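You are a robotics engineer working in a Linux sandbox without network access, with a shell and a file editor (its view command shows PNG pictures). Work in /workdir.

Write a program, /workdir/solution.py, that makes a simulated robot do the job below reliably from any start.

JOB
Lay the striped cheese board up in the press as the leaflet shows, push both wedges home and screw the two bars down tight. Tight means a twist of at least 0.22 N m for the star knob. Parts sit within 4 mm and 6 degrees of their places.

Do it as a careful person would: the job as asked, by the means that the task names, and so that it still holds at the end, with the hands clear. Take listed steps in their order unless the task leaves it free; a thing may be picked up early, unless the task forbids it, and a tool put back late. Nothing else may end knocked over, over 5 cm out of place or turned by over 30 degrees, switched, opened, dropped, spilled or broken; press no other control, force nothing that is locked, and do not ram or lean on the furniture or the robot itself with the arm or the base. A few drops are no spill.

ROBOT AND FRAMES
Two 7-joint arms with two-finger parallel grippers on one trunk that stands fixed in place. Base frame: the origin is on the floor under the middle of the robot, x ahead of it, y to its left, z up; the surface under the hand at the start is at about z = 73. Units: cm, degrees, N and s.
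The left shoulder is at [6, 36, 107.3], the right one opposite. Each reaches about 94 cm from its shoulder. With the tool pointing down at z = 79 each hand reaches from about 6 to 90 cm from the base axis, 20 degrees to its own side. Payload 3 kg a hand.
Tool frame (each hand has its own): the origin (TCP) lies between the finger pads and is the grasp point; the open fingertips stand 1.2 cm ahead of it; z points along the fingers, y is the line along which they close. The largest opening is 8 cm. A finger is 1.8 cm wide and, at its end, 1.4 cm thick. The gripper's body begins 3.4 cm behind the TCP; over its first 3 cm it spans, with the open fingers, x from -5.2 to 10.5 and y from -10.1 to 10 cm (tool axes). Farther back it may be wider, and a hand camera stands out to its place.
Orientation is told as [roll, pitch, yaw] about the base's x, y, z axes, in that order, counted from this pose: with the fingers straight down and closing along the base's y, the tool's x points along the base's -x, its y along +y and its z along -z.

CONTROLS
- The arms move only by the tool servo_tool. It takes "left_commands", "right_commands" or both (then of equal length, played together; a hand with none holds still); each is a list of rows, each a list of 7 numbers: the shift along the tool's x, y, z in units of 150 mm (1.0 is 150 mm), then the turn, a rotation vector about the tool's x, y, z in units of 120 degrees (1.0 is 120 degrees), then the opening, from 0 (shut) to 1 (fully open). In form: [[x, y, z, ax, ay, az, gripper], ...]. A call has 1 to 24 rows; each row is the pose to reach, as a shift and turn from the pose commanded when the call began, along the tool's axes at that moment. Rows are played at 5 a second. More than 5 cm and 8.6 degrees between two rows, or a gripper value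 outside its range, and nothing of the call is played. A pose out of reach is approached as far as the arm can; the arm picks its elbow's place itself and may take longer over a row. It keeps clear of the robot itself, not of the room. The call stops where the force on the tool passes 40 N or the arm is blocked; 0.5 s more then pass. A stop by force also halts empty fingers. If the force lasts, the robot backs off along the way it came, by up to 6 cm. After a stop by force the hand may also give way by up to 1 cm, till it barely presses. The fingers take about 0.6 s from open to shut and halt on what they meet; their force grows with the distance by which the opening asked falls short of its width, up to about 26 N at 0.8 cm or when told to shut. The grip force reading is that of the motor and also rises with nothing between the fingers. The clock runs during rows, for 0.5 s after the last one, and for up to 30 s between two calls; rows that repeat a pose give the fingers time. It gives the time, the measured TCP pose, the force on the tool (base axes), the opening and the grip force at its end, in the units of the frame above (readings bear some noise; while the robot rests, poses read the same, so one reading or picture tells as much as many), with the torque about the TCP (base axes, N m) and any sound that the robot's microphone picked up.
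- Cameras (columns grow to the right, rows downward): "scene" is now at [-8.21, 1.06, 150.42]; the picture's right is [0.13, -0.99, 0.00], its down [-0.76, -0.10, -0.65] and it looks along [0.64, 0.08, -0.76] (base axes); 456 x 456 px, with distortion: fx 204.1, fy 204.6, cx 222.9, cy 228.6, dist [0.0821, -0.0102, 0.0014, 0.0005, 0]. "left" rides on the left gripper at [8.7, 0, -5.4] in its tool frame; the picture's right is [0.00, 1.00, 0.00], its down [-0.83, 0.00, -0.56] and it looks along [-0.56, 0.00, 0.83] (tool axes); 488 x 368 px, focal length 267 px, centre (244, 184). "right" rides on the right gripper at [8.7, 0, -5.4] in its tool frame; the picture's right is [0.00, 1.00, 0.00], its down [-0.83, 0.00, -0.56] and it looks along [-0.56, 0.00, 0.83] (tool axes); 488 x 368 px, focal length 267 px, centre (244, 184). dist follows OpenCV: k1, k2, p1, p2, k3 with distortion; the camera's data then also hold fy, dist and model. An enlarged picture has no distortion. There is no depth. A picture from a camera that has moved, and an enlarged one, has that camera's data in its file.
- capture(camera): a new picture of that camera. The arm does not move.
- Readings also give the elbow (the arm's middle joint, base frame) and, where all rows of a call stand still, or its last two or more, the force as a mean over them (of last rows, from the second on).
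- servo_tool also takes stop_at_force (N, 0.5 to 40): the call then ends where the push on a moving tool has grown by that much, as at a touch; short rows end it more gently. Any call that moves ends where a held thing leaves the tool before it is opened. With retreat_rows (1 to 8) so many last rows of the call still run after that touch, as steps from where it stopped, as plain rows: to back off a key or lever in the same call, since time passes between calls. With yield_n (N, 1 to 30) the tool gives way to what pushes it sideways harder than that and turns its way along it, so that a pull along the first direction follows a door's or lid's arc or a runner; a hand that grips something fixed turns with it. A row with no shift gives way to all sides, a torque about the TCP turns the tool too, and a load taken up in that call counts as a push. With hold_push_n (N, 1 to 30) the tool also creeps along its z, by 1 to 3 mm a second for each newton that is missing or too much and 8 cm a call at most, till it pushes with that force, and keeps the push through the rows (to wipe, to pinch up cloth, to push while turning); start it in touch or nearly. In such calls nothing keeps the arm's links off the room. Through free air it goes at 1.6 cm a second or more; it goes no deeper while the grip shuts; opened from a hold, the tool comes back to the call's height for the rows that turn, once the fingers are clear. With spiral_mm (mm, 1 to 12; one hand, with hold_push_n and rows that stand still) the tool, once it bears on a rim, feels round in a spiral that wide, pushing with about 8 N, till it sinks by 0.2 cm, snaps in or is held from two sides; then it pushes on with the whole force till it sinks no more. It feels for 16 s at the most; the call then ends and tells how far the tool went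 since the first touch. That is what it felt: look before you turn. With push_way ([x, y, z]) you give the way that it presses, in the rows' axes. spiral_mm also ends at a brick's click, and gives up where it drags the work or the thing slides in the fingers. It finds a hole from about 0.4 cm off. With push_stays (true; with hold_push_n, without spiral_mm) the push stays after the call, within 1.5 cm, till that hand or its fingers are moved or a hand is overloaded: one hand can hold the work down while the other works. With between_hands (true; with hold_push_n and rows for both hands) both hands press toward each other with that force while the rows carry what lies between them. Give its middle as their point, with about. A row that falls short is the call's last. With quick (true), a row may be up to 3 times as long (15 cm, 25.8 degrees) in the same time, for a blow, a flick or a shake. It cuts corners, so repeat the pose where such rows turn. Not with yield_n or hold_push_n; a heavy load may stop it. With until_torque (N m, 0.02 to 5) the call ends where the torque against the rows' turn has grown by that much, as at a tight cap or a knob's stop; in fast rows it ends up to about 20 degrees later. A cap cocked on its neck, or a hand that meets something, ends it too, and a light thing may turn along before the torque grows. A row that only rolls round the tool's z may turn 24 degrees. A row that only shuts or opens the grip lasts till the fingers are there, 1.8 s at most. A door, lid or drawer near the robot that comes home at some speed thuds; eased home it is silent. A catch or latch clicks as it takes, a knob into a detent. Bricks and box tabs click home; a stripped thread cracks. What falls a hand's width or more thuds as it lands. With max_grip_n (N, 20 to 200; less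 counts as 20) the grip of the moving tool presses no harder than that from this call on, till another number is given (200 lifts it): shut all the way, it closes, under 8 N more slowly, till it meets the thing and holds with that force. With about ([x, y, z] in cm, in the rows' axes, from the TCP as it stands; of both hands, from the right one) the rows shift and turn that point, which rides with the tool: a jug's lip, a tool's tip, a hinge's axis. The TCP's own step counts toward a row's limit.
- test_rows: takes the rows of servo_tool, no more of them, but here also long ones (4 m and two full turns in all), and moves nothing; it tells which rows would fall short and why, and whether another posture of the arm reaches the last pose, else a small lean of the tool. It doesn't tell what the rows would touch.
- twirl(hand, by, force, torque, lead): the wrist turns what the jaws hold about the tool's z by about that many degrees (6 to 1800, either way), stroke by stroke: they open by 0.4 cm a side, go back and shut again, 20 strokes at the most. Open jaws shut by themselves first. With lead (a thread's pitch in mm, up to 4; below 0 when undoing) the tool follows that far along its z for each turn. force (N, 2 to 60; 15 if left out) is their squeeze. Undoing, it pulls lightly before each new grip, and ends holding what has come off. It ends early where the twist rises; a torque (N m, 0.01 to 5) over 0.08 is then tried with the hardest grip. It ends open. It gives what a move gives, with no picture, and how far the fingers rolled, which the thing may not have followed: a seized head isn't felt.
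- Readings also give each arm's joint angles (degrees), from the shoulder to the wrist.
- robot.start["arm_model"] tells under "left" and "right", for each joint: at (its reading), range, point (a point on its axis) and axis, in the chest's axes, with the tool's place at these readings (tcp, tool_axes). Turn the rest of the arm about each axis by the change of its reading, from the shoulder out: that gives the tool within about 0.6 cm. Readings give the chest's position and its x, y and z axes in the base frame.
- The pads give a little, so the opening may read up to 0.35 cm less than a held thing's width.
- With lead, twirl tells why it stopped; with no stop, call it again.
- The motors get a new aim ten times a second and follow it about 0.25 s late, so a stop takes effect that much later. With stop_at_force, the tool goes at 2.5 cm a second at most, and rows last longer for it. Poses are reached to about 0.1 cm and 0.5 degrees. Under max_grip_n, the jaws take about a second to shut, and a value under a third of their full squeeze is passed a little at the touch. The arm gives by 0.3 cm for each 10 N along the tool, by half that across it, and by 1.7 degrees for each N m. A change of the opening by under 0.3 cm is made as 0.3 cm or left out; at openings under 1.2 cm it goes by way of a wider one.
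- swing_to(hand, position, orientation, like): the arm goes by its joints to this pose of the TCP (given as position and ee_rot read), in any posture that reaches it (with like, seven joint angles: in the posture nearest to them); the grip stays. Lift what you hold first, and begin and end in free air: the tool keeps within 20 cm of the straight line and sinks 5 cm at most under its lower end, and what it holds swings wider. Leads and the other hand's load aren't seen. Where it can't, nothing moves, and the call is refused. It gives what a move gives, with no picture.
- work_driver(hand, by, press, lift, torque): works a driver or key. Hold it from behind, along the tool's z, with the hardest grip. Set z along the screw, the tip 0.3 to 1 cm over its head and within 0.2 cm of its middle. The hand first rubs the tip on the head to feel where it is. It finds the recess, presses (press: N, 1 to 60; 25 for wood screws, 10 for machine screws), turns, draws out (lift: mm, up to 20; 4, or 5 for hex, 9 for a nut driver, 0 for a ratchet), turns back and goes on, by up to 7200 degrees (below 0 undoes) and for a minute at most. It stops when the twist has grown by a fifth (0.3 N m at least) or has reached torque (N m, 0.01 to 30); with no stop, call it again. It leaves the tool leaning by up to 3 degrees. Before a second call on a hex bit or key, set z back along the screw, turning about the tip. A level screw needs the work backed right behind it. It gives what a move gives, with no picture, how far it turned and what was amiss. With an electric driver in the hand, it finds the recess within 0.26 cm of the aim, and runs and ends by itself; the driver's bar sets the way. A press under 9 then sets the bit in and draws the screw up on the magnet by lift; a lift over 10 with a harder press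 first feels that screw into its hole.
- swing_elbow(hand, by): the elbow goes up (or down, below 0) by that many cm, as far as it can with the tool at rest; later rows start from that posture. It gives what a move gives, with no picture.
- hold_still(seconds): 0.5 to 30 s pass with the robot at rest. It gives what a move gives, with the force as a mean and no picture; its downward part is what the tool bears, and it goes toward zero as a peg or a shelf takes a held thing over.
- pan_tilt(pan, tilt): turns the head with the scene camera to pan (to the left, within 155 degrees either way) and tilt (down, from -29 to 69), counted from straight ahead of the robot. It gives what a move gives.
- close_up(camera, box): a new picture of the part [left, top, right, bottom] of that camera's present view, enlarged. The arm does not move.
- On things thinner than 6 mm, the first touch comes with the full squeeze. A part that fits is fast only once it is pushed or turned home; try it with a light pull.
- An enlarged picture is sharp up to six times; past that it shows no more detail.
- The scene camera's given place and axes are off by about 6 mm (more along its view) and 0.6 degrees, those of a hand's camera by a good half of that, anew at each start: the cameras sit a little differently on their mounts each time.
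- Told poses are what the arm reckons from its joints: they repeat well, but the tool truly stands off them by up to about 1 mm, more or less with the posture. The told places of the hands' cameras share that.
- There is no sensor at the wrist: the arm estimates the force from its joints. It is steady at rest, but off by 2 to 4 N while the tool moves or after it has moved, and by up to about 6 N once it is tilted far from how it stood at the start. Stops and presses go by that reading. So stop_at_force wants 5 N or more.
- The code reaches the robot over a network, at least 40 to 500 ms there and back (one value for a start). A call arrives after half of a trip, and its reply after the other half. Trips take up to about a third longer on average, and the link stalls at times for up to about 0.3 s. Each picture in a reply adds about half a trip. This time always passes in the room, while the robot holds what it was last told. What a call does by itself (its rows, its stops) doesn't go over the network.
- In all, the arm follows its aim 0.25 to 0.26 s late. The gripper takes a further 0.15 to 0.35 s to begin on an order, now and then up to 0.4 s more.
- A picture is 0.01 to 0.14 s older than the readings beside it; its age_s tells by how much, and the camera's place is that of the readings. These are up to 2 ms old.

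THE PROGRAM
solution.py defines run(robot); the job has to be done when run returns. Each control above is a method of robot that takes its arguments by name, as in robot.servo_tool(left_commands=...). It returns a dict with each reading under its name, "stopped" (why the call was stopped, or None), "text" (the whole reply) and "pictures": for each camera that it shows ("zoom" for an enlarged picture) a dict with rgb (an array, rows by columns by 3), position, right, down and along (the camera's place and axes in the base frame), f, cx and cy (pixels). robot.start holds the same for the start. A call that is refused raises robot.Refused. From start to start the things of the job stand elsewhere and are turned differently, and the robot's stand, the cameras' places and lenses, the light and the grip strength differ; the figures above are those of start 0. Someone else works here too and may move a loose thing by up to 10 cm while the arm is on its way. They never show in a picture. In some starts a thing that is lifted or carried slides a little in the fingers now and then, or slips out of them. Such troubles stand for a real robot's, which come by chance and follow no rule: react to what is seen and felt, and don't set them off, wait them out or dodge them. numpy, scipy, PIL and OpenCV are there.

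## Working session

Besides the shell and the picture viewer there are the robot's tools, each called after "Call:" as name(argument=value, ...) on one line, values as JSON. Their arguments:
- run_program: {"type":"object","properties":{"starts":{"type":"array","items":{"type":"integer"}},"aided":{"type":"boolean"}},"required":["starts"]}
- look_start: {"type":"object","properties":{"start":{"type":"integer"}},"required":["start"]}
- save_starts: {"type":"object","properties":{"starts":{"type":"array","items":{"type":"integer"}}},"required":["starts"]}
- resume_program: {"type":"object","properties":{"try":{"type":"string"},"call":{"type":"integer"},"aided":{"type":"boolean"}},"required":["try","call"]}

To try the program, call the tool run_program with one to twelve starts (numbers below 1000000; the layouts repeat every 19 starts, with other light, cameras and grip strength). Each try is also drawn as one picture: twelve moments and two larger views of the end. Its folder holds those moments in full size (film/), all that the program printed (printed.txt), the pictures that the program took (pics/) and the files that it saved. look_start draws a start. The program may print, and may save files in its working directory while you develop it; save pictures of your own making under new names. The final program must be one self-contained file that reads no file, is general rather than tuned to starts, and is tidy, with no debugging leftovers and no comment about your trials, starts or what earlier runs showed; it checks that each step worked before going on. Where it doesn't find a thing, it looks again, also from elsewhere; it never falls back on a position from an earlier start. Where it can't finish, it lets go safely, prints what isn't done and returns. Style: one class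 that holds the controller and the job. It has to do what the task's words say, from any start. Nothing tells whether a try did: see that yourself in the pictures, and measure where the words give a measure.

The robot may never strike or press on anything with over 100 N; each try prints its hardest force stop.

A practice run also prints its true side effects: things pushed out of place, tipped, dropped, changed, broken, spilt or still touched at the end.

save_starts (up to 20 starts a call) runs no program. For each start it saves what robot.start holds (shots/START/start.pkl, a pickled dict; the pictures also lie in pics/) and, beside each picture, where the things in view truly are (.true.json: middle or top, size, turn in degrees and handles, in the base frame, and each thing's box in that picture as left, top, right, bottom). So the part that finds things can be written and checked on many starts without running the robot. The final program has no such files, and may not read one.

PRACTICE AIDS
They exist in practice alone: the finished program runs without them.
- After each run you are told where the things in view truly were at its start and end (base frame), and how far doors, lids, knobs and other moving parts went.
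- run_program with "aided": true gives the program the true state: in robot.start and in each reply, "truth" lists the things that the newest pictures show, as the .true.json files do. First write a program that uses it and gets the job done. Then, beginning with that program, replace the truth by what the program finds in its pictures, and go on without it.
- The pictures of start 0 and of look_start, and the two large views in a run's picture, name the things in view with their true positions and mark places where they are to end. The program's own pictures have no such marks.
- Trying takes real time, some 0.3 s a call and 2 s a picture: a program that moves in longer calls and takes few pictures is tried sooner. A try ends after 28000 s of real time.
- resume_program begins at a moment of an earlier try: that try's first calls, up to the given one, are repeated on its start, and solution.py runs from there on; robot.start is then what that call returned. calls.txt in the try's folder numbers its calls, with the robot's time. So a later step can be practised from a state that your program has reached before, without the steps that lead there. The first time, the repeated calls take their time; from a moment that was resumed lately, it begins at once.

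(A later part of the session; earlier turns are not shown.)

```bash
cd /workdir/src && cat 40_see.py 45_press.py 48_relief.py
```

```text
    # ---------------------------------------------------------------- seeing

    def picture(self, hand, around=None):
        """A view from a hand's camera, enlarged about the given points if there are any."""
        if around is None:
            return self.view_of(self.robot.capture(camera=hand)["pictures"][hand], hand)
        whole = self.whole_picture[hand]
        size = np.array(whole["rgb"].shape[1::-1])
        lens = Record(focal=whole["f"], centre=np.array([whole["cx"], whole["cy"]]))
        pixels = np.clip(project(lens, around, self.tool(hand) @ CAMERA_MOUNT), 0, size)
        half = size / 2 * np.clip((np.ptp(pixels, axis=0) / size).max(), 0.45, 1)
        middle = np.clip((pixels.min(0) + pixels.max(0)) / 2, half, size - half)
        box = np.r_[middle - half, middle + half].round().astype(int).tolist()
        return self.view_of(self.robot.close_up(camera=hand, box=box)["pictures"]["zoom"], hand)

    def view_of(self, picture, hand=None):
        """A picture in Lab colours with its camera and a mask of what the fingers leave free."""
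        told = pose(picture["position"],
                    np.transpose([picture["right"], picture["down"], picture["along"]]))
        error = self.mount_error.get(hand, pose())
        rgb = np.asarray(picture["rgb"], np.float32) / 255
        balanced = np.clip(rgb * np.float32(self.balance.get(hand, 1)), 0, 1)
        view = Record(picture=picture, told=told, camera=told @ error, focal=picture["f"],
                      centre=np.array([picture["cx"], picture["cy"]]) - 0.5,
                      lab=cv2.GaussianBlur(cv2.cvtColor(balanced, cv2.COLOR_RGB2Lab), (0, 0), 0.7),
                      free=np.zeros(rgb.shape[:2], np.uint8), grain=None)
        view.free[3:-3, 3:-3] = 1
        for side in (-1, 1) if hand else ():
            pad = self.width(hand) / 2
            finger = np.vstack([corners((-1.1, pad - 0.1, -1), (1.05, pad + 1.5, 1.3)),
                                corners((-1.3, pad, -4), (1.3, pad + 2.9, -3))]) * (1, side, 1)
            pixels = project(view, finger, CAMERA_MOUNT @ error)
            cv2.fillConvexPoly(view.free, cv2.convexHull(pixels.astype(np.int32)), 0)
        return view

    @staticmethod
    def in_sight(view, points, blockers=()):
        eye = view.camera[:3, 3]
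        seen = sample(view.free, project(view, points)) > 0
        seen &= (points - eye) @ view.camera[:3, 2] > 2
        for planes in blockers:
            seen &= ~hidden_by(planes, eye, points)
        return seen

    def visible_edges(self, view, shape, at, blockers=()):
        """The shape's outline and sharp edges that the view should show."""
        eye = carry(inverse(at), view.camera[:3, 3])
        points, _, one, other = shape.edges.transpose(1, 0, 2)
        facing = [np.sum(normals * (eye - points), 1) > 0 for normals in (one, other)]
        shown = (facing[0] != facing[1]) | (facing[0] & (np.sum(one * other, 1) < 0.6))
        for planes in shape.solids:
            shown &= ~hidden_by(planes, eye, points)
        return shape.edges[shown & self.in_sight(view, carry(at, points), blockers)]

    @staticmethod
    def match_edges(view, edges, at, reach):
        """Looks up to reach pixels across each edge sample for a step in colour."""
        start, middle, end = (project(view, carry(at, edges[:, 0] + k * edges[:, 1]))
                              for k in (-1, 0, 1))
        across = unit(end - start)[:, ::-1] * (1, -1)
        offsets = np.arange(-round(2 * reach) - 3, round(2 * reach) + 4) / 2
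        grid = (middle[:, None, None] + across[:, None, None] * offsets[:, None, None]
                + (end - start)[:, None, None] * np.linspace(-0.35, 0.35, 4)[:, None])
        profile = sample(view.lab, grid).sum(2) / 4
        steps = np.linalg.norm(profile[:, 2:] - profile[:, :-2], axis=2)
        before, peak, after, offsets = steps[:, :-2], steps[:, 1:-1], steps[:, 2:], offsets[2:-2]
        strength = (peak >= after) * (peak > before) * peak ** 2 / (peak ** 2 + 2.0 ** 2)
        best = np.arange(len(edges)), np.argmax(strength * np.exp(-1.2 * (offsets / reach) ** 2), 1)
        bend = np.minimum(before[best] - 2 * peak[best] + after[best], -1e-6)
        offset = offsets[best[1]] + np.clip(0.25 * (before[best] - after[best]) / bend, -0.3, 0.3)
        return Record(across=across, offset=offset, strength=strength[best])

    @staticmethod
    def edge_slopes(view, points, across, frame):
        """Pixels by which points move across their edges per cm and degree of a frame's motion."""
        local = carry(inverse(view.camera), points)
        slope = np.column_stack([across, -np.sum(across * local[:, :2], 1) / local[:, 2]])
        slope = (slope * view.focal / local[:, 2:]) @ view.camera[:3, :3].T @ frame[:3, :3]
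        return np.hstack([slope, np.radians(np.cross(carry(inverse(frame), points), slope))])

    def fit(self, views, shape, at, reach=0.6, stiffness=FREE, blockers=(), rounds=7):
        """Draws a shape onto the edges in the views from up to reach cm away.

        The stiffness holds it back, along and about the base axes, at the pose it came with.
        """
        travel, stiffness, sights = np.zeros(6), np.array(stiffness, float), []
        for count in range(rounds):
            if count % 3 == 0:
                sights = [(view, self.visible_edges(view, shape, at, blockers)) for view in views]
            normal, pull = np.diag(stiffness + DAMPING), -stiffness * travel
            for view, edges in sights:
                if len(edges) < 4:
                    continue
                scale = pixels_per_cm(view, at)
                least = max(2, 0.11 * scale)
                pixels = least * max(reach * scale / least, 1) ** max(1 - count / (rounds - 1.5), 0)
                found = self.match_edges(view, edges, at, pixels)
                weight = found.strength / (1 + (2.5 * found.offset / pixels) ** 2)
                slopes = self.edge_slopes(view, carry(at, edges[:, 0]), found.across,
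                                          pose(at[:3, 3]))
                normal += slopes.T @ (slopes * weight[:, None])
                pull += slopes.T @ (weight * found.offset)
            step = np.linalg.solve(normal, pull)
            travel += step
            at = pose(at[:3, 3] + step[:3], turn(step[3:]) @ at[:3, :3])
        return at

    def support(self, views, shape, at, blockers=()):
        """The share, 0 to 1, of the shape's visible edges that the views do show."""
        shares = [np.zeros(4)]
        for view in views:
            edges = self.visible_edges(view, shape, at, blockers)
            if len(edges):
                slack = max(1.3, 0.11 * pixels_per_cm(view, at))
                found = self.match_edges(view, edges, at, 2 * slack)
                shares.append(found.strength * np.exp(-(found.offset / slack) ** 2))
        return np.concatenate(shares).mean()

    @staticmethod
    def grain(view, blur):
        """Edges of a view, strong and weak alike, as the cosine and sine of twice their angle."""
        if view.grain is None:
            right, down = (cv2.Sobel(view.lab, -1, *way, scale=0.125) for way in ((1, 0), (0, 1)))
            doubled = np.dstack([np.sum(right ** 2 - down ** 2, 2), np.sum(2 * right * down, 2)])
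            strongest = cv2.dilate(np.linalg.norm(doubled, axis=2), np.ones((5, 5)))
            view.grain = np.int8(127 * doubled * (view.free / (strongest + 2.0 ** 2))[..., None])
        return cv2.GaussianBlur(view.grain * np.float32(np.hypot(blur, 0.8) / 0.8 / 127), (0, 0), blur)

    def hunt(self, views, shape, guesses, span, step, keep, blockers=(), frame=None):
        """Shifts each guessed pose over a grid; gives the few poses that meet most edges."""
        shifts = np.array(list(itertools.product(
            *(np.arange(-round(s / step), round(s / step) + 1) * step for s in span))))
        if frame is not None:
            shifts = shifts @ frame[:3, :3].T
        grains = [self.grain(view, max(0.7 * step * pixels_per_cm(view, guesses[0]), 0.8))
                  for view in views]
        found = []
        for guess in guesses:
            total, count = np.zeros(len(shifts)), 20
            for view, grain in zip(views, grains):
                edges = self.visible_edges(view, shape, guess, blockers)[::2]
                if len(edges) == 0:
                    continue
                points = carry(guess, edges[:, 0])
                u, v = unit(project(view, carry(guess, edges[:, 0] + edges[:, 1]))
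                            - project(view, points)).T
                local = (np.float32(carry(inverse(view.camera), points))[:, None]
                         + np.float32(shifts @ view.camera[:3, :3]))
                pixels = local[..., :2] * (view.focal / local[..., 2:]) + np.float32(view.centre)
                total += np.einsum("esk,ke->s", sample(grain, pixels),
                                   np.float32([v * v - u * u, -2 * u * v]))
                count += len(edges)
            found.append((total.max() / count, pose(shifts[total.argmax()]) @ guess))
        return [at for _, at in sorted(found, key=lambda pair: -pair[0])[:keep]]

    # ---------------------------------------------------------------- the press and the cameras

    @staticmethod
    def level_grid(low, high, cell, height):
        x, y = np.meshgrid(np.arange(low[0], high[0], cell), np.arange(low[1], high[1], cell),
                           indexing="ij")
        return np.dstack([x, y, np.full_like(x, height, float)])

    def spot_press(self):
        """Finds the press roughly, as a white square in a wooden frame, with the head camera."""
        for pan in (None, 0, 25, -25):
            if pan is not None:
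                self.reading = self.robot.pan_tilt(pan=pan, tilt=46)
            whole = self.view_of(self.robot.capture(camera="scene")["pictures"]["scene"])
            area = corners((40, -42, BENCH), (100, 42, BENCH)) @ turn(UP * (pan or 0)).T
            pixels = np.clip(project(whole, area), 0, whole.free.shape[::-1])
            box = np.r_[pixels.min(0), pixels.max(0)].astype(int).tolist()
            view = self.view_of(self.robot.close_up(camera="scene", box=box)["pictures"]["zoom"])
            grid = self.level_grid((20, -70), (110, 70), 1.0, BENCH + 4)
            lab = sample(view.lab, project(view, grid))
            white = lab[..., 0] - 2 * lab[..., 2]
            frame = [np.roll(cv2.blur(white, size), shift, axis)
                     for axis, size in ((0, (19, 1)), (1, (1, 19))) for shift in (-12, 12)]
            score = cv2.blur(white, (17, 17)) - np.max(frame, 0)
            middle = grid[np.unravel_index(score.argmax(), score.shape)]
            guesses = [pose(middle, turn(UP * yaw)) for yaw in range(0, 360, 4)]
            found = [self.fit([view], PRESS, at, 0.8, SLIDING)
                     for at in self.hunt([view], PRESS, guesses, (3, 3, 0), 0.5, 6)]
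            best = max(found, key=lambda at: self.support([view], PRESS, at))
            if score.max() > 10 and self.support([view], PRESS, best) > 0.35:
                return best
        raise RuntimeError("the press is nowhere to be seen")

    def circle_press(self, hand):
        """Pictures of the press from all round."""
        views = []
        for yaw, pitch, distance in ((180, 22, 31), (135, 0, 32), (90, -15, 29), (90, 12, 27),
                                     (45, 0, 30), (0, 12, 30), (0, -20, 31), (-40, 0, 32)):
            tool = self.hand_pose((0, 0, 0), -yaw * SIDE[hand]) @ spin((0, pitch, 0))
            tool[:3, 3] = self.press[:3, 3] - tool[:3, :3] @ (
                CAMERA_MOUNT[:3, 3] + distance * np.array([-0.42, 0, 0.91]))
            self.rest(hand, self.within_reach(hand, tool))
            views.append(self.picture(hand))
        return views

    def calibrate(self, hand, ring, others):
        """Learns from the press how this hand's camera sits on its mount and shows colours."""
        self.solve_mount(hand, ring, others)
        rails = carry(self.press, [(x, y, 1.9) for x in range(-6, 7) for y in (-12.4, 12.4)]
                      + [(x, y, 1.05) for y in range(-8, 9, 2) for x in (-11.8, 11.8)])
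        colours = np.vstack([sample(np.float32(view.picture["rgb"]), project(view, rails))[
            self.in_sight(view, rails)] for view in ring + others])
        wood = np.median(colours, 0)
        self.balance[hand] = RAIL_COLOUR / wood * wood.mean() / RAIL_COLOUR.mean()

    def solve_mount(self, hand, ring, others):
        """Fits the camera's error and the press: first to each view's own find, then to edges."""
        turned = [self.press @ spin(UP * yaw) for yaw in (0, 90, 180, 270)]
        guess = self.hunt(ring, PRESS, turned, (3.5, 3.5, 1), 0.5, 1)[0]
        views = ring + [view for view in others
                        if self.in_sight(view, carry(guess, PRESS.points)).mean() > 0.4]
        finds = []
        for view in views:
            near = [guess @ spin(UP * yaw) for yaw in (-3, -1.5, 0, 1.5, 3)]
            at = self.hunt([view], PRESS, near, (1.6, 1.6, 0.6), 0.2, 1)[0]
            finds.append(self.fit([view], PRESS, at, 0.3))
        press, error = guess, pose()
        for reach in (0, 0, 0, 0, 0, 0, 0, 4, 3, 3, 2.5, 2, 2, 2, 2, 2):
            normal = np.diag(np.r_[MOUNT_STIFFNESS, DAMPING + LEVEL])
            pull = np.r_[-np.r_[error[:3, 3], turn_of(error)] * MOUNT_STIFFNESS, FREE]
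            for view, find in zip(views, finds):
                edges = self.visible_edges(view, PRESS, press)
                found = self.match_edges(view, edges, press, reach or 2)
                points = carry(press, edges[:, 0])
                if not reach:
                    seen = project(view, carry(find, edges[:, 0]), view.told)
                    found.offset = np.sum((seen - project(view, points)) * found.across, 1)
                    found.strength = 1
                weight = found.strength / (1 + (found.offset / (reach / 3 or 2)) ** 2)
                slopes = np.hstack([-self.edge_slopes(view, points, found.across, view.camera),
                                    self.edge_slopes(view, points, found.across, press)])
                normal += slopes.T @ (slopes * weight[:, None])
                pull += slopes.T @ (weight * found.offset)
            step = np.linalg.solve(normal, pull)
            error = error @ pose(step[:3], turn(step[3:6]))
            press = press @ pose(step[6:9], turn(UP * step[11]))
            for view in ring + others:
                view.camera = view.told @ error
            if reach == 2.5:
                press = max((press, press @ spin(UP * 180)),
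                            key=lambda at: self.support(views, PRESS, at))
        quality = self.support(views, PRESS, press)
        self.log("calibrated", hand, len(views), press[:3, 3], turn_of(press)[2], error[:3, 3], turn_of(error), quality)  # DEV
        if quality < 0.4:
            raise RuntimeError(f"the {hand} camera does not make out the press")
        self.press, self.mount_error[hand] = press, error

    # ---------------------------------------------------------------- the relief of the bench

    def overfly(self, hand, shift=0):
        """Overlapping pictures of this hand's half of the bench, taken along a zigzag."""
        views = []
        for row, (ahead, pitch) in enumerate(((12, 0), (-4, 6), (-22, 14))):
            for stop, aside in enumerate(range(4, 50, 7)[::-1 if row % 2 else 1]):
                place = self.press[:2, 3] + (ahead + 2.5 * (-1) ** stop - shift * row,
                                             (aside + shift) * SIDE[hand])
                tool = self.hand_pose((*place, OVERHEAD), 0, (0, pitch, 0))
                self.rest(hand, self.within_reach(hand, tool))
                views.append(self.picture(hand))
        return views

    @staticmethod
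    def texture(view):
        """The fine detail of a view at half size, with the same contrast everywhere."""
        small = cv2.resize(view.lab, None, fx=0.5, fy=0.5, interpolation=cv2.INTER_AREA)
        fine = small - cv2.GaussianBlur(small, (0, 0), 2.5)
        fine /= np.sqrt(cv2.blur(np.sum(fine ** 2, 2), (5, 5)) + 0.7 ** 2)[..., None]
        return fine * cv2.erode(view.free, np.ones((9, 9)))[::2, ::2, None]

    def sweep_heights(self, view, others):
        """For every other pixel, the height at which the other views agree with it, or NaN."""
        own, *textures = (self.texture(v) for v in [view] + others)
        marks = np.float32([(60, 10), (180, 10), (180, 90), (60, 90)])
        eye = view.camera[2, 3]
        levels = eye - 1 / np.linspace(1 / (eye - BENCH + 3), 1 / 8, 110)
        likeness = []
        for level in levels:
            points = on_level(view, 2 * marks + 0.5, level)
            warped = sum(cv2.warpPerspective(texture, cv2.getPerspectiveTransform(
                np.float32(project(other, points) - 0.5) / 2, marks), own.shape[1::-1])
                for other, texture in zip(others, textures))
            likeness.append(cv2.blur(cv2.transform(warped * own, np.ones((1, 3))), (7, 7)))
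        best, peak = np.argmax(likeness, 0), np.max(likeness, 0)
        rival = np.max([layer * (np.abs(best - k) > 3) for k, layer in enumerate(likeness)], 0)
        return np.where((peak > 1.1) & (rival < 0.7 * peak) & (best > 0), np.float32(levels)[best], np.nan)

    def relief(self, views):
        """Points on the edges of things, where several views agree, and on all surfaces seen."""
        edges, surfaces = [], []
        for view in views:
            near = sorted(views, key=lambda v: np.linalg.norm(v.camera[:3, 3] - view.camera[:3, 3]))
            view.heights = self.sweep_heights(view, near[1:4])
            slope = np.sqrt(sum(np.sum(cv2.Sobel(view.lab, -1, *way) ** 2, 2)
                                for way in ((1, 0), (0, 1))))
            sharp = (slope > 0.6 * cv2.dilate(slope, np.ones((19, 19))))[::2, ::2]
            rows, columns = np.nonzero(np.isfinite(view.heights))
            pixels = 2 * np.column_stack([columns, rows])
            points = on_level(view, pixels, view.heights[rows, columns, None])
            steep = rays(view, pixels)[:, 2] < -0.25
            edges.append(thinned(points[steep & sharp[rows, columns]], 0.4))
            surfaces.append(thinned(points[steep], 0.9))
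        return agreed(edges, 0.4, 3), agreed(surfaces, 0.9, 2)
```

```bash
cd /workdir/src && cat 50_survey.py 55_stock.py 60_room.py
```

```text
    # ---------------------------------------------------------------- finding the parts

    def solids(self, parts=()):
        """The convex pieces of the press and of some parts, which may hide other things."""
        things = [(PRESS, self.press)] + [(part.shape, part.at) for part in parts]
        return [moved_planes(at, planes) for shape, at in things
                for planes in shape.solids[:4] + shape.solids[12:]]

    def blockers(self, views, points, parts):
        """Those solids that stand between any of the views and the points."""
        return [planes for planes in self.solids(parts)
                if any(hidden_by(planes, view.camera[:3, 3], points).any() for view in views)]

    def best_views(self, views, points, count):
        """The views that show the points best."""
        merits = [self.in_sight(view, points).mean()
                  / np.linalg.norm(view.camera[:3, 3] - points.mean(0)) for view in views]
        return [views[k] for k in np.argsort(merits)[::-1][:count] if merits[k] > 0]

    @staticmethod
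    def outside(part, points):
        """How far points lie outside the box of a part."""
        return (np.abs(carry(inverse(part.at), points)) - part.shape.half).max(-1)

    def unexplained(self, points, parts, margin):
        """Which of the points belong neither to the press nor to one of the parts."""
        local = carry(inverse(self.press), points)
        gaps = [(local @ planes[:, :3].T + planes[:, 3]).max(1) for planes in PRESS.solids]
        return np.min(gaps + [self.outside(part, points) for part in parts], 0) > margin

    def colour_likeness(self, views, kind, points, blockers=()):
        """How well, 0 to 1, each point has the colour of that kind of part; NaN if unseen."""
        total, count = 0, 0
        for view in views:
            lab = sample(view.lab, project(view, points))
            lightness = lab[:, :1] + 16
            tint = np.hstack([np.log(lightness), lab[:, 1:] / lightness]) - TINTS[kind]
            self.last_tint = np.median(tint, 0) + TINTS[kind]  # DEV
            spread = 0.15 if kind == "knob" else 0.09 + 0.16 * np.linalg.norm(TINTS[kind][1:])
            seen = self.in_sight(view, points, blockers)
            total += seen / (1 + np.sum((tint / (0.5, spread, spread)) ** 2, 1) ** 2)
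            count += seen
        return total / np.where(count, count, np.nan)

    @staticmethod
    def upper_face(shape, at, rows, columns, share=0.6):
        """A grid of points on the middle of the face that looks up, or a ring round its bore."""
        if shape is KNOB and at[2, 2] < -0.7:
            return carry(at, np.insert(circle(0.65, rows * columns), 2, -shape.half[2], 1))
        axis = np.abs(at[2, :3]).argmax()
        grid = list(itertools.product(np.linspace(-share, share, rows),
                                      np.linspace(-0.5, 0.5, columns)))
        if shape is KNOB and axis < 2:
            return carry(at, np.insert(grid, 2, 0.5, 1) * shape.half)
        return carry(at, np.insert(grid, axis, np.sign(at[2, axis]), 1) * shape.half)

    def colour_fit(self, views, kind, at, blockers=()):
        """How well, 0 to 1, the face that looks up has the colour of that kind of part."""
        spots = self.upper_face(SHAPES[kind], at, 9, 3, 0.8 if kind in BEAMS else 0.5)
        likeness = self.colour_likeness(views, kind, spots + 0.05 * UP, blockers)
        return np.nansum(likeness) / (np.isfinite(likeness).sum() + 0.1)

    def plainness(self, views, shape, at):
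        """Near 1 if the face that looks up is plain, near 0 if it is as busy as a drawing."""
        spots = self.upper_face(shape, at, 7, 6)
        faces = [sample(view.lab, project(view, spots)).reshape(7, 6, 3) for view in views]
        steps = [np.linalg.norm(np.diff(faces, axis=axis), axis=3).mean() for axis in (1, 2)]
        return 1 / (1 + (np.mean(steps) / 9) ** 6)

    def judged(self, views, kind, at, blockers=()):
        """A part's record, with a score from its edges, its ends and its colour."""
        shape = SHAPES[kind]
        score = self.support(views, shape, at, blockers)
        if shape.ends:
            seen = [self.support(views, end, at, blockers) for end in shape.ends
                    if sum(len(self.visible_edges(v, end, at, blockers)) for v in views) > 6]
            score = 0.6 * score + 0.4 * min(seen, default=0.3)
        else:
            score *= self.plainness(views, shape, at)
        score *= 0.4 + 0.6 * self.colour_fit(views, kind, at, blockers)
        on_press = np.abs(carry(inverse(self.press), at[:3, 3])[:2]).max() < 14 + shape.half[0] / 2
        foot = min(carry(at, shape.points), key=lambda point: point[2])
        ground = np.percentile(self.ground[self.ground_tree.query(foot[:2], 16)[1], 2], 25)
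        score *= np.interp(foot[2] - ground, (-1.8, -0.4), (0, 1))
        score *= foot[2] < self.press[2, 3] + (STUD_TOP + 1 if on_press else 0.5)
        return Record(kind=kind, shape=shape, at=at, score=score, misses=0)

    def polished(self, views, finds, blockers, keep, reach=0.5):
        """The best of some rough finds, drawn onto the edges; a new tilt has to be worth it."""
        fits = []
        for part in sorted(finds, key=lambda part: -part.score)[:keep]:
            for stiffness in (FREE,) if part.shape.ends else (FREE, LEVEL):
                at = self.fit(views, part.shape, part.at, reach, stiffness, blockers)
                fits.append((self.judged(views, part.kind, at, blockers), stiffness is LEVEL))
        return max(fits, key=lambda fit: fit[0].score + 0.04 * fit[1], default=(None,))[0]

    def turned_right(self, views, part, blockers):
        """Decides between the ways in which a part would look almost the same."""
        if part.score < (0.7 if part.shape.ends else 0.4) * LEAST_SCORE:
            return part
        finds = [self.judged(views, part.kind, part.at @ twin, blockers)
                 for twin in part.shape.look_alikes]
        return self.polished(views, finds, blockers, len(finds), 0.4)

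    @staticmethod
    def lines_in(view):
        """Straight edges of a view, in space, that are long enough to belong to a strip or bar."""
        for channel in (2.5 * view.lab[..., 0], 3 * view.lab[..., 1] + 2 * view.lab[..., 2] + 20):
            found = cv2.createLineSegmentDetector().detect(np.uint8(np.clip(channel, 0, 255)))[0]
            for ends in [] if found is None else found.reshape(-1, 2, 2):
                if np.linalg.norm(ends[1] - ends[0]) < 25:
                    continue
                pixels = np.linspace(*ends, 20)
                points = on_level(view, pixels, sample(view.heights, pixels / 2)[:, None])
                points = points[np.isfinite(points[:, 2])]
                if len(points) >= 8:
                    a, b = (np.median(half, 0) for half in np.array_split(points, 2))
                    if 2.5 < np.linalg.norm(b - a) < 15 and abs(unit(b - a)[2]) < 0.4:
                        yield np.array([1.5 * a - 0.5 * b, 1.5 * b - 0.5 * a])

    def beam_along(self, ends, views, kinds, known):
        """The strip or bar that best explains a line in space as one of its upper edges."""
        along = unit(ends[1] - ends[0])
        across = unit(np.cross(UP, along))
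        frame = pose(ends.mean(0), np.column_stack([along, across, np.cross(along, across)]))
        spine = carry(frame, [(x, 0, 0) for x in range(-12, 13, 4)])
        views = self.best_views(views, spine, 7)[::2]
        blockers = self.blockers(views, spine - 2 * UP, known)
        finds = []
        for side, kind in itertools.product((-1, 1), kinds if views else ()):
            shape = SHAPES[kind]
            guesses = [frame @ spin((roll, 0, 0)) @ pose(
                np.abs(turn((quarter, 0, 0)) @ shape.half) * (0, side, -1), turn((quarter, 0, 0)))
                for roll in (0, -25, 25) for quarter in ((0,) if shape is WIDE else (0, 90))]
            if self.colour_fit(views, kind, guesses[0], blockers) > 0.2:
                slide = max(shape.half[0] - np.linalg.norm(ends[1] - ends[0]) / 2, 0) + 1.5
                finds += [self.judged(views, kind, at, blockers) for at in self.hunt(
                    views, shape, guesses, (slide, 0.25, 0.25), 0.25, 2, blockers, frame)]
        best = self.polished(views, [p for p in finds if p.score > 0.15], blockers, 3)
        return best and self.turned_right(views, best, blockers)

    def find_beams(self, views, kinds, known):
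        """All strips and bars of those kinds that the views show, besides the known parts."""
        found, tried = [], np.zeros((0, 2, 3))
        lines = [ends for view in views[::2] for ends in self.lines_in(view)
                 if BENCH + 1 < ends[:, 2].mean() < self.press[2, 3] + 8]
        for ends in sorted(lines, key=lambda ends: -np.linalg.norm(ends[1] - ends[0])):
            sure = known + [part for part in found if part.score > 0.6]
            points = np.linspace(*ends, 5)[1:-1]
            if (not self.unexplained(points, sure, 0.5).any()
                    or np.sum(off_lines(points, tried).max(0) < 0.4) >= 2):
                continue
            tried = np.vstack([tried, ends[None]])
            part = self.beam_along(ends, views, kinds, sure)
            if part and part.score > LEAST_SCORE:
                found.append(part)
        return self.without_doubles(found, known)

    @staticmethod
    def ways_to_lie(kind):
        """Orientations to try for a wedge or knob: on its foot, on another side, and leaning."""
        if kind == "wedge":
            leaning = [(roll, pitch) for roll in (0, 30, 60) for pitch in range(0, 180, 30)
                       if roll or pitch % 90]
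            return [[turn(UP * yaw) @ turn((roll, 0, 0)) @ turn((0, pitch, 0))
                     for roll, pitch in tilts for yaw in range(0, 360, 15)]
                    for tilts in ([(0, 0)], [(90, 0), (-90, 0), (0, -90), (0, 98), (180, 0)], leaning)]
        return [[turn(UP * yaw) @ turn((roll, 0, 0)) @ turn(UP * lobe) for lobe in range(0, 60, 15)
                 for roll in rolls for yaw in (range(0, 360, 20) if roll % 180 else (0,))]
                for rolls in ((0,), (180,), (56, 90), (28, 150))]

    def patches(self, views, kind, points):
        """Middles of the patches among some points that have the colour of a kind of part."""
        points = thinned(points[np.argsort(-points[:, 2])], (1, 1, 1000))
        weights, middles = np.nan_to_num(self.colour_likeness(views, kind, points)) ** 2, []
        heaps = cKDTree(points).query_ball_point(points, 2.2)
        for heap in sorted(heaps, key=lambda heap: -weights[heap].sum()):
            if weights[heap].sum() < 1:
                break
            middle = np.average(points[heap], 0, weights[heap])
            if all(np.linalg.norm(middle - other) > 2.8 for other in middles):
                middles.append(middle)
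        return middles[:40]

    def small_near(self, views, kind, middle, known, tiers=None):
        """The wedge or knob that fits best about a place, its likelier ways to lie tried first."""
        shape, best = SHAPES[kind], None
        middle = np.r_[middle[:2], max(middle[2], self.ground_at(middle[None])[0][0] + 1.2)]
        blockers = self.blockers(views, middle + shape.points, known)
        for ways in self.ways_to_lie(kind)[:tiers]:
            finds = [self.judged(views, kind, at, blockers) for at in self.hunt(
                views, shape, [pose(middle, axes) for axes in ways], (2, 2, 0.8), 0.4, 5, blockers)]
            part = self.turned_right(views, self.polished(views, finds, blockers, 2), blockers)
            if not best or part.score > best.score + 0.04:
                best = part
            if best.score > CLEAR_SCORE:
                break
        return best

    def find_small(self, views, kind, surfaces, known):
        """Wedges or knobs where the relief stands out, has their colour and is within reach."""
        def about(middle, tiers=None):
            near = self.best_views(views, middle + SHAPES[kind].points, 7)[::2]
            return self.small_near(near, kind, middle, known, tiers)

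        reach = np.min([np.linalg.norm((surfaces - shoulder)[:, :2], axis=1)
                        for shoulder in self.shoulder.values()], 0)
        points = surfaces[(surfaces[:, 2] > np.minimum(self.ground_at(surfaces)[0], BENCH + 1) + 0.7)
                          & (surfaces[:, 2] < self.press[2, 3] + 9) & (reach < 94)
                          & self.unexplained(surfaces, known, 0.8)]
        middles = [top - UP * 0.6 * SHAPES[kind].half[2]
                   for top in (self.patches(views, kind, points) if len(points) else ())]
        standing = [about(middle, 1) for middle in middles]
        found = self.without_doubles([part for part in standing if part.score > 0.64], known)
        order = [k for k in np.argsort([-part.score for part in standing])
                 if self.unexplained(middles[k][None], found, 1.5)[0]]
        for k in order[:10]:
            if sum(part.score > 0.64 for part in found) < self.missing()[kind]:
                found = self.without_doubles(found + [about(middles[k])], known)
        return [part for part in found if part.score > LEAST_SCORE]

    def without_doubles(self, found, known):
        """The finds, best first, less those that claim the space of the press or a better one."""
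        kept = []
        for part in sorted(found, key=lambda part: -part.score):
            core = list(itertools.product(np.linspace(-0.6, 0.6, 9), *[(-0.6, 0.6)] * 2))
            if self.unexplained(carry(part.at, core * part.shape.half), known + kept, 0).all():
                kept.append(part)
        return kept

    # ---------------------------------------------------------------- keeping track of the bench

    def get_to_know_bench(self):
        """Calibrates both cameras and finds the parts, the bare ground and what is in the way."""
        for hand in SIDE:
            self.rest(hand, self.parking(hand))
        self.press, views = self.spot_press(), []
        for hand in SIDE:
            ring, others = self.circle_press(hand), self.overfly(hand)
            self.calibrate(hand, ring, others)
            views += [self.view_of(view.picture, hand) for view in others]
            del ring, others
            self.rest(hand, self.parking(hand))
        edges, surfaces = self.relief(views)
        self.map_ground(surfaces)
        doubts = self.take_stock(views, surfaces)
        self.map_ground(surfaces)
        self.map_clutter(edges, surfaces)
        self.settle_doubts(doubts)

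    def known(self, but=None):
        return [part for part in self.loose + self.seated if part is not but]

    def missing(self):
        return COUNTS - Counter(part.kind for part in self.known())

    def forget(self, part):
        self.loose = [other for other in self.loose if other is not part]

    def take_stock(self, views, surfaces):
        """Adds sure finds of missing parts to the loose ones; gives the finds that are less sure."""
        def accept(finds):
            for part in finds:
                if part.score > SURE_SCORE and self.missing()[part.kind]:
                    self.loose.append(part)
                    self.log("found", part.kind, part.at[:3, 3], round(bearing(part.at[:3, 0])), round(angle_between(part.at[:3, 2], UP)), part.score)  # DEV
            return [part for part in finds if part.score <= SURE_SCORE]

        kinds = [kind for kind in BEAMS if self.missing()[kind]]
        doubts = accept(self.find_beams(views, kinds, self.known())) if kinds else []
        for kind in ("knob", "wedge"):
            if self.missing()[kind]:
                doubts += accept(self.find_small(views, kind, surfaces, self.known()))
        return doubts

    def settle_doubts(self, doubts):
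        """Looks closely at the likeliest of some finds, as long as such parts are missing."""
        doubts = [part for part in doubts if self.missing()[part.kind]]
        for part in self.without_doubles(doubts, self.known())[:6]:
            if (self.missing()[part.kind] and self.inspect(part) > 0.45
                    and self.without_doubles([part], self.known())):
                self.loose.append(part)
        self.clutter = self.clutter[self.unexplained(self.clutter, self.loose, 1.1)]

    def map_ground(self, surfaces):
        mat = self.press[2, 3] - PRESS_FOOT
        bare = (np.abs(surfaces[:, 2] - (BENCH + mat) / 2) < 1.4) & self.unexplained(
            surfaces, self.loose, 1.5)
        feet = []
        for part in self.loose:
            skin = carry(part.at, part.shape.skin)
            feet.append(skin[skin[:, 2] < min(skin[:, 2].min() + 0.4, mat + 0.5)])
        self.ground = np.vstack([surfaces[bare]] + feet)
        self.ground_tree = cKDTree(self.ground[:, :2])
        self.far_edge = np.percentile(self.ground[:, 0], 99) - 2

    def map_clutter(self, edges, surfaces):
        """Keeps what else stands on the bench, with the unseen room behind and over tall things."""
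        mat = self.press[2, 3] - PRESS_FOOT
        edges = edges[(edges[:, 2] > mat + 0.8) & self.unexplained(edges, self.loose, 1.1)]
        plain = surfaces[(surfaces[:, 2] > mat + 3) & self.unexplained(surfaces, self.loose, 3.5)]
        if len(edges):
            plain = plain[cKDTree(edges).query(plain)[0] > 2.5]
        points = np.vstack([edges, plain])
        points = points[cKDTree(points).query_ball_point(points, 1.6, return_length=True) > 5]
        tall = thinned(points[points[:, 2] > mat + 4.5], 1.5)
        behind = np.vstack([tall + (step, 0, 0) for step in np.arange(1.5, 16, 1.5)])
        points = np.vstack([points, behind[~self.ground_at(behind)[1]]])
        points[:, 2] += np.clip(1.2 * (points[:, 2] - mat - 7), 0, 4)
        self.clutter = thinned(points[np.argsort(-points[:, 2])], (0.7, 0.7, 1000))

    def ground_at(self, points):
        """The height of the bare bench or mat under each point, and whether it was seen there."""
        distances, nearest = self.ground_tree.query(points[:, :2], 7)
        return np.median(self.ground[nearest, 2], 1), distances[:, 2] < 2.5

    def search_again(self, kind, near):
        """Surveys the bench anew, from other places each time, till no such part is missing."""
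        hands = sorted(SIDE, key=lambda hand: np.linalg.norm(self.shoulder[hand] - near))
        for hand in hands * 2:
            self.log("searching", kind, hand)  # DEV
            self.jaws(hand, WIDEST)
            self.travel(hand, self.parking(hand))
            self.straighten(hand)
            views = self.overfly(hand, self.chance.uniform(-3, 4))
            self.loose = [part for part in self.loose if self.still_there(views, part)]
            self.settle_doubts(self.take_stock(views, self.relief(views)[1]))
            if not self.missing()[kind]:
                return

    def still_there(self, views, part):
        """Whether a known part is where it was, as far as the views can tell."""
        points = carry(part.at, part.shape.points)
        views = self.best_views(views, points, 7)[::2]
        if not views or np.linalg.norm(views[0].camera[:2, 3] - part.at[:2, 3]) > 28:
            return True
        found = self.polished(views, [part], self.blockers(views, points, self.known(part)), 1)
        return found.score > 0.45

    # ---------------------------------------------------------------- keeping clear of things

    def obstacles(self, centre, radius, but=None):
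        """Points of all things near a place, each with how wide a berth it needs."""
        known = np.vstack([carry(self.press, PRESS.skin)]
                          + [carry(part.at, part.shape.skin) for part in self.known(but)])
        points = np.vstack([known, self.clutter])
        berths = np.r_[np.full(len(known), 0.25), np.full(len(self.clutter), 0.9)]
        near = np.linalg.norm(points[:, :2] - centre[:2], axis=1) < radius
        return Record(points=points[near], berths=berths[near])

    def headroom(self, tool, opening, obstacles, care=1.0, load=None):
        """How far a hand, with the load that it may hold, could sink before it met something."""
        shape = hand_shape(round(opening, 1))
        solids = list(shape.solids)
        low = np.vstack([carry(tool, shape.body) - 0.3 * UP, carry(tool, shape.fingers)])
        if load:
            solids.append((carry(load.grip, load.part.shape.points),
                           moved_planes(load.grip, load.part.shape.hull)))
            low = np.vstack([low, carry(tool, solids[-1][0])])
        rooms = [np.min(low[:, 2] - self.ground_at(low)[0])]
        for k, (piece, planes) in enumerate(solids):
            (west, south, _), (east, north, _) = np.sort(carry(tool, piece), 0)[[0, -1]]
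            x, y, _ = obstacles.points.T
            under = (x > west - 3) & (x < east + 3) & (y > south - 3) & (y < north + 3)
            if under.any():
                rooms.append(room_below(moved_planes(tool, planes), obstacles.points[under],
                                        care * (obstacles.berths[under] + 0.5 * (k >= 4))))
        return min(rooms)

    def comfortable(self, hand, tool):
        """Whether an arm takes a pose with its wrist well bent, and inside the bench's far edge."""
        outward = (tool[:3, 3] - self.shoulder[hand]) * (1, 1, 0)
        return (FOLDED < self.stretch(hand, tool) < WRIST_REACH
                and self.winding(hand, tool) < 148
                and carry(tool, hand_shape(0).body)[:, 0].max() < self.far_edge
                and 90 - angle_between(outward, tool[:3, 2]) < max(np.linalg.norm(outward) - 35, 12))

    def parking(self, hand):
        return self.hand_pose((40, 50 * SIDE[hand], OVERHEAD), 0)

    def park(self, hand):
        if not close(self.parking(hand), self.tool(hand), 2, 10):
            self.go_over(hand, self.parking(hand))

    def straighten(self, hand):
        """Brings the elbow back on top, since it creeps sideways over many moves."""
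        if abs(self.reading[hand + "_joint angles"][2]) < 35:
            return
        self.log("straighten", hand, self.reading[hand + "_joint angles"])  # DEV
        with contextlib.suppress(InterruptedError):
            self.park(hand)
        if self.tool(hand)[2, 3] > OVERHEAD - 8:
            self.reading = self.robot.swing_to(
                hand=hand, position=self.parking(hand)[:3, 3].tolist(), orientation=[0, 0, 0],
                like=PARKED_JOINTS)
            self.log("straightened", self.reading[hand + "_joint angles"], self.reading["stopped"])  # DEV

    def travel(self, hand, goal):
        """Sends the other hand out of the way, then goes to a pose in free air."""
        self.park(OTHER[hand])
        self.go_over(hand, goal)

    def go_over(self, hand, goal):
        """Goes up, across at the lowest height that clears everything, and down to a pose."""
        start = self.tool(hand)
        ends = np.array([start[:3, 3], goal[:3, 3]])
        obstacles = self.obstacles(ends.mean(0), np.linalg.norm(ends[1] - ends[0]) / 2 + 28)
        load = self.held if self.held and self.held.hand == hand else None
        opening = max(self.width(hand), self.opening[hand])
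        height = max(at[2, 3] + 2.3 - self.headroom(at, opening, obstacles, 2, load)
                     for at in [start] + self.line(hand, start, goal, 2.0))
        stops = [start] + [raised(at, max(height - at[2, 3], 0)) for at in (start, goal)] + [goal]
        poses = [self.within_reach(hand, at, -0.1)
                 for a, b, step in zip(stops, stops[1:], (2.5, 4.0, 2.0))
                 for at in self.line(hand, a, b, step)]
        if not self.play(hand, poses + poses[-1:]):
            raise InterruptedError(self.reading["stopped"] or f"the {hand} arm falls short")

    def look_from(self, hand, tool, points):
        """An enlarged view of some points, from as near to a pose as the hand can safely get."""
        tool = self.within_reach(hand, tool)
        room = self.headroom(tool, WIDEST, self.obstacles(tool[:3, 3], 20), 2)
        self.opening[hand] = WIDEST
        self.travel(hand, raised(tool, max(2.4 - room, 0)))
        return self.picture(hand, points)

    def touch(self, hand, goal, force=6, step=0.3):
        """Moves gently toward a pose; True if the hand met something on the way."""
        return not self.move(hand, goal, step, stop_at_force=force)

    def let_go(self, hand, by=1.0):
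        """Opens a little and draws the fingers out along themselves, then upward."""
        self.jaws(hand, self.width(hand) + by)
        self.held = None
        self.move(hand, raised(self.tool(hand) @ pose((0, 0, -2)), 2.5), 1.0)
```

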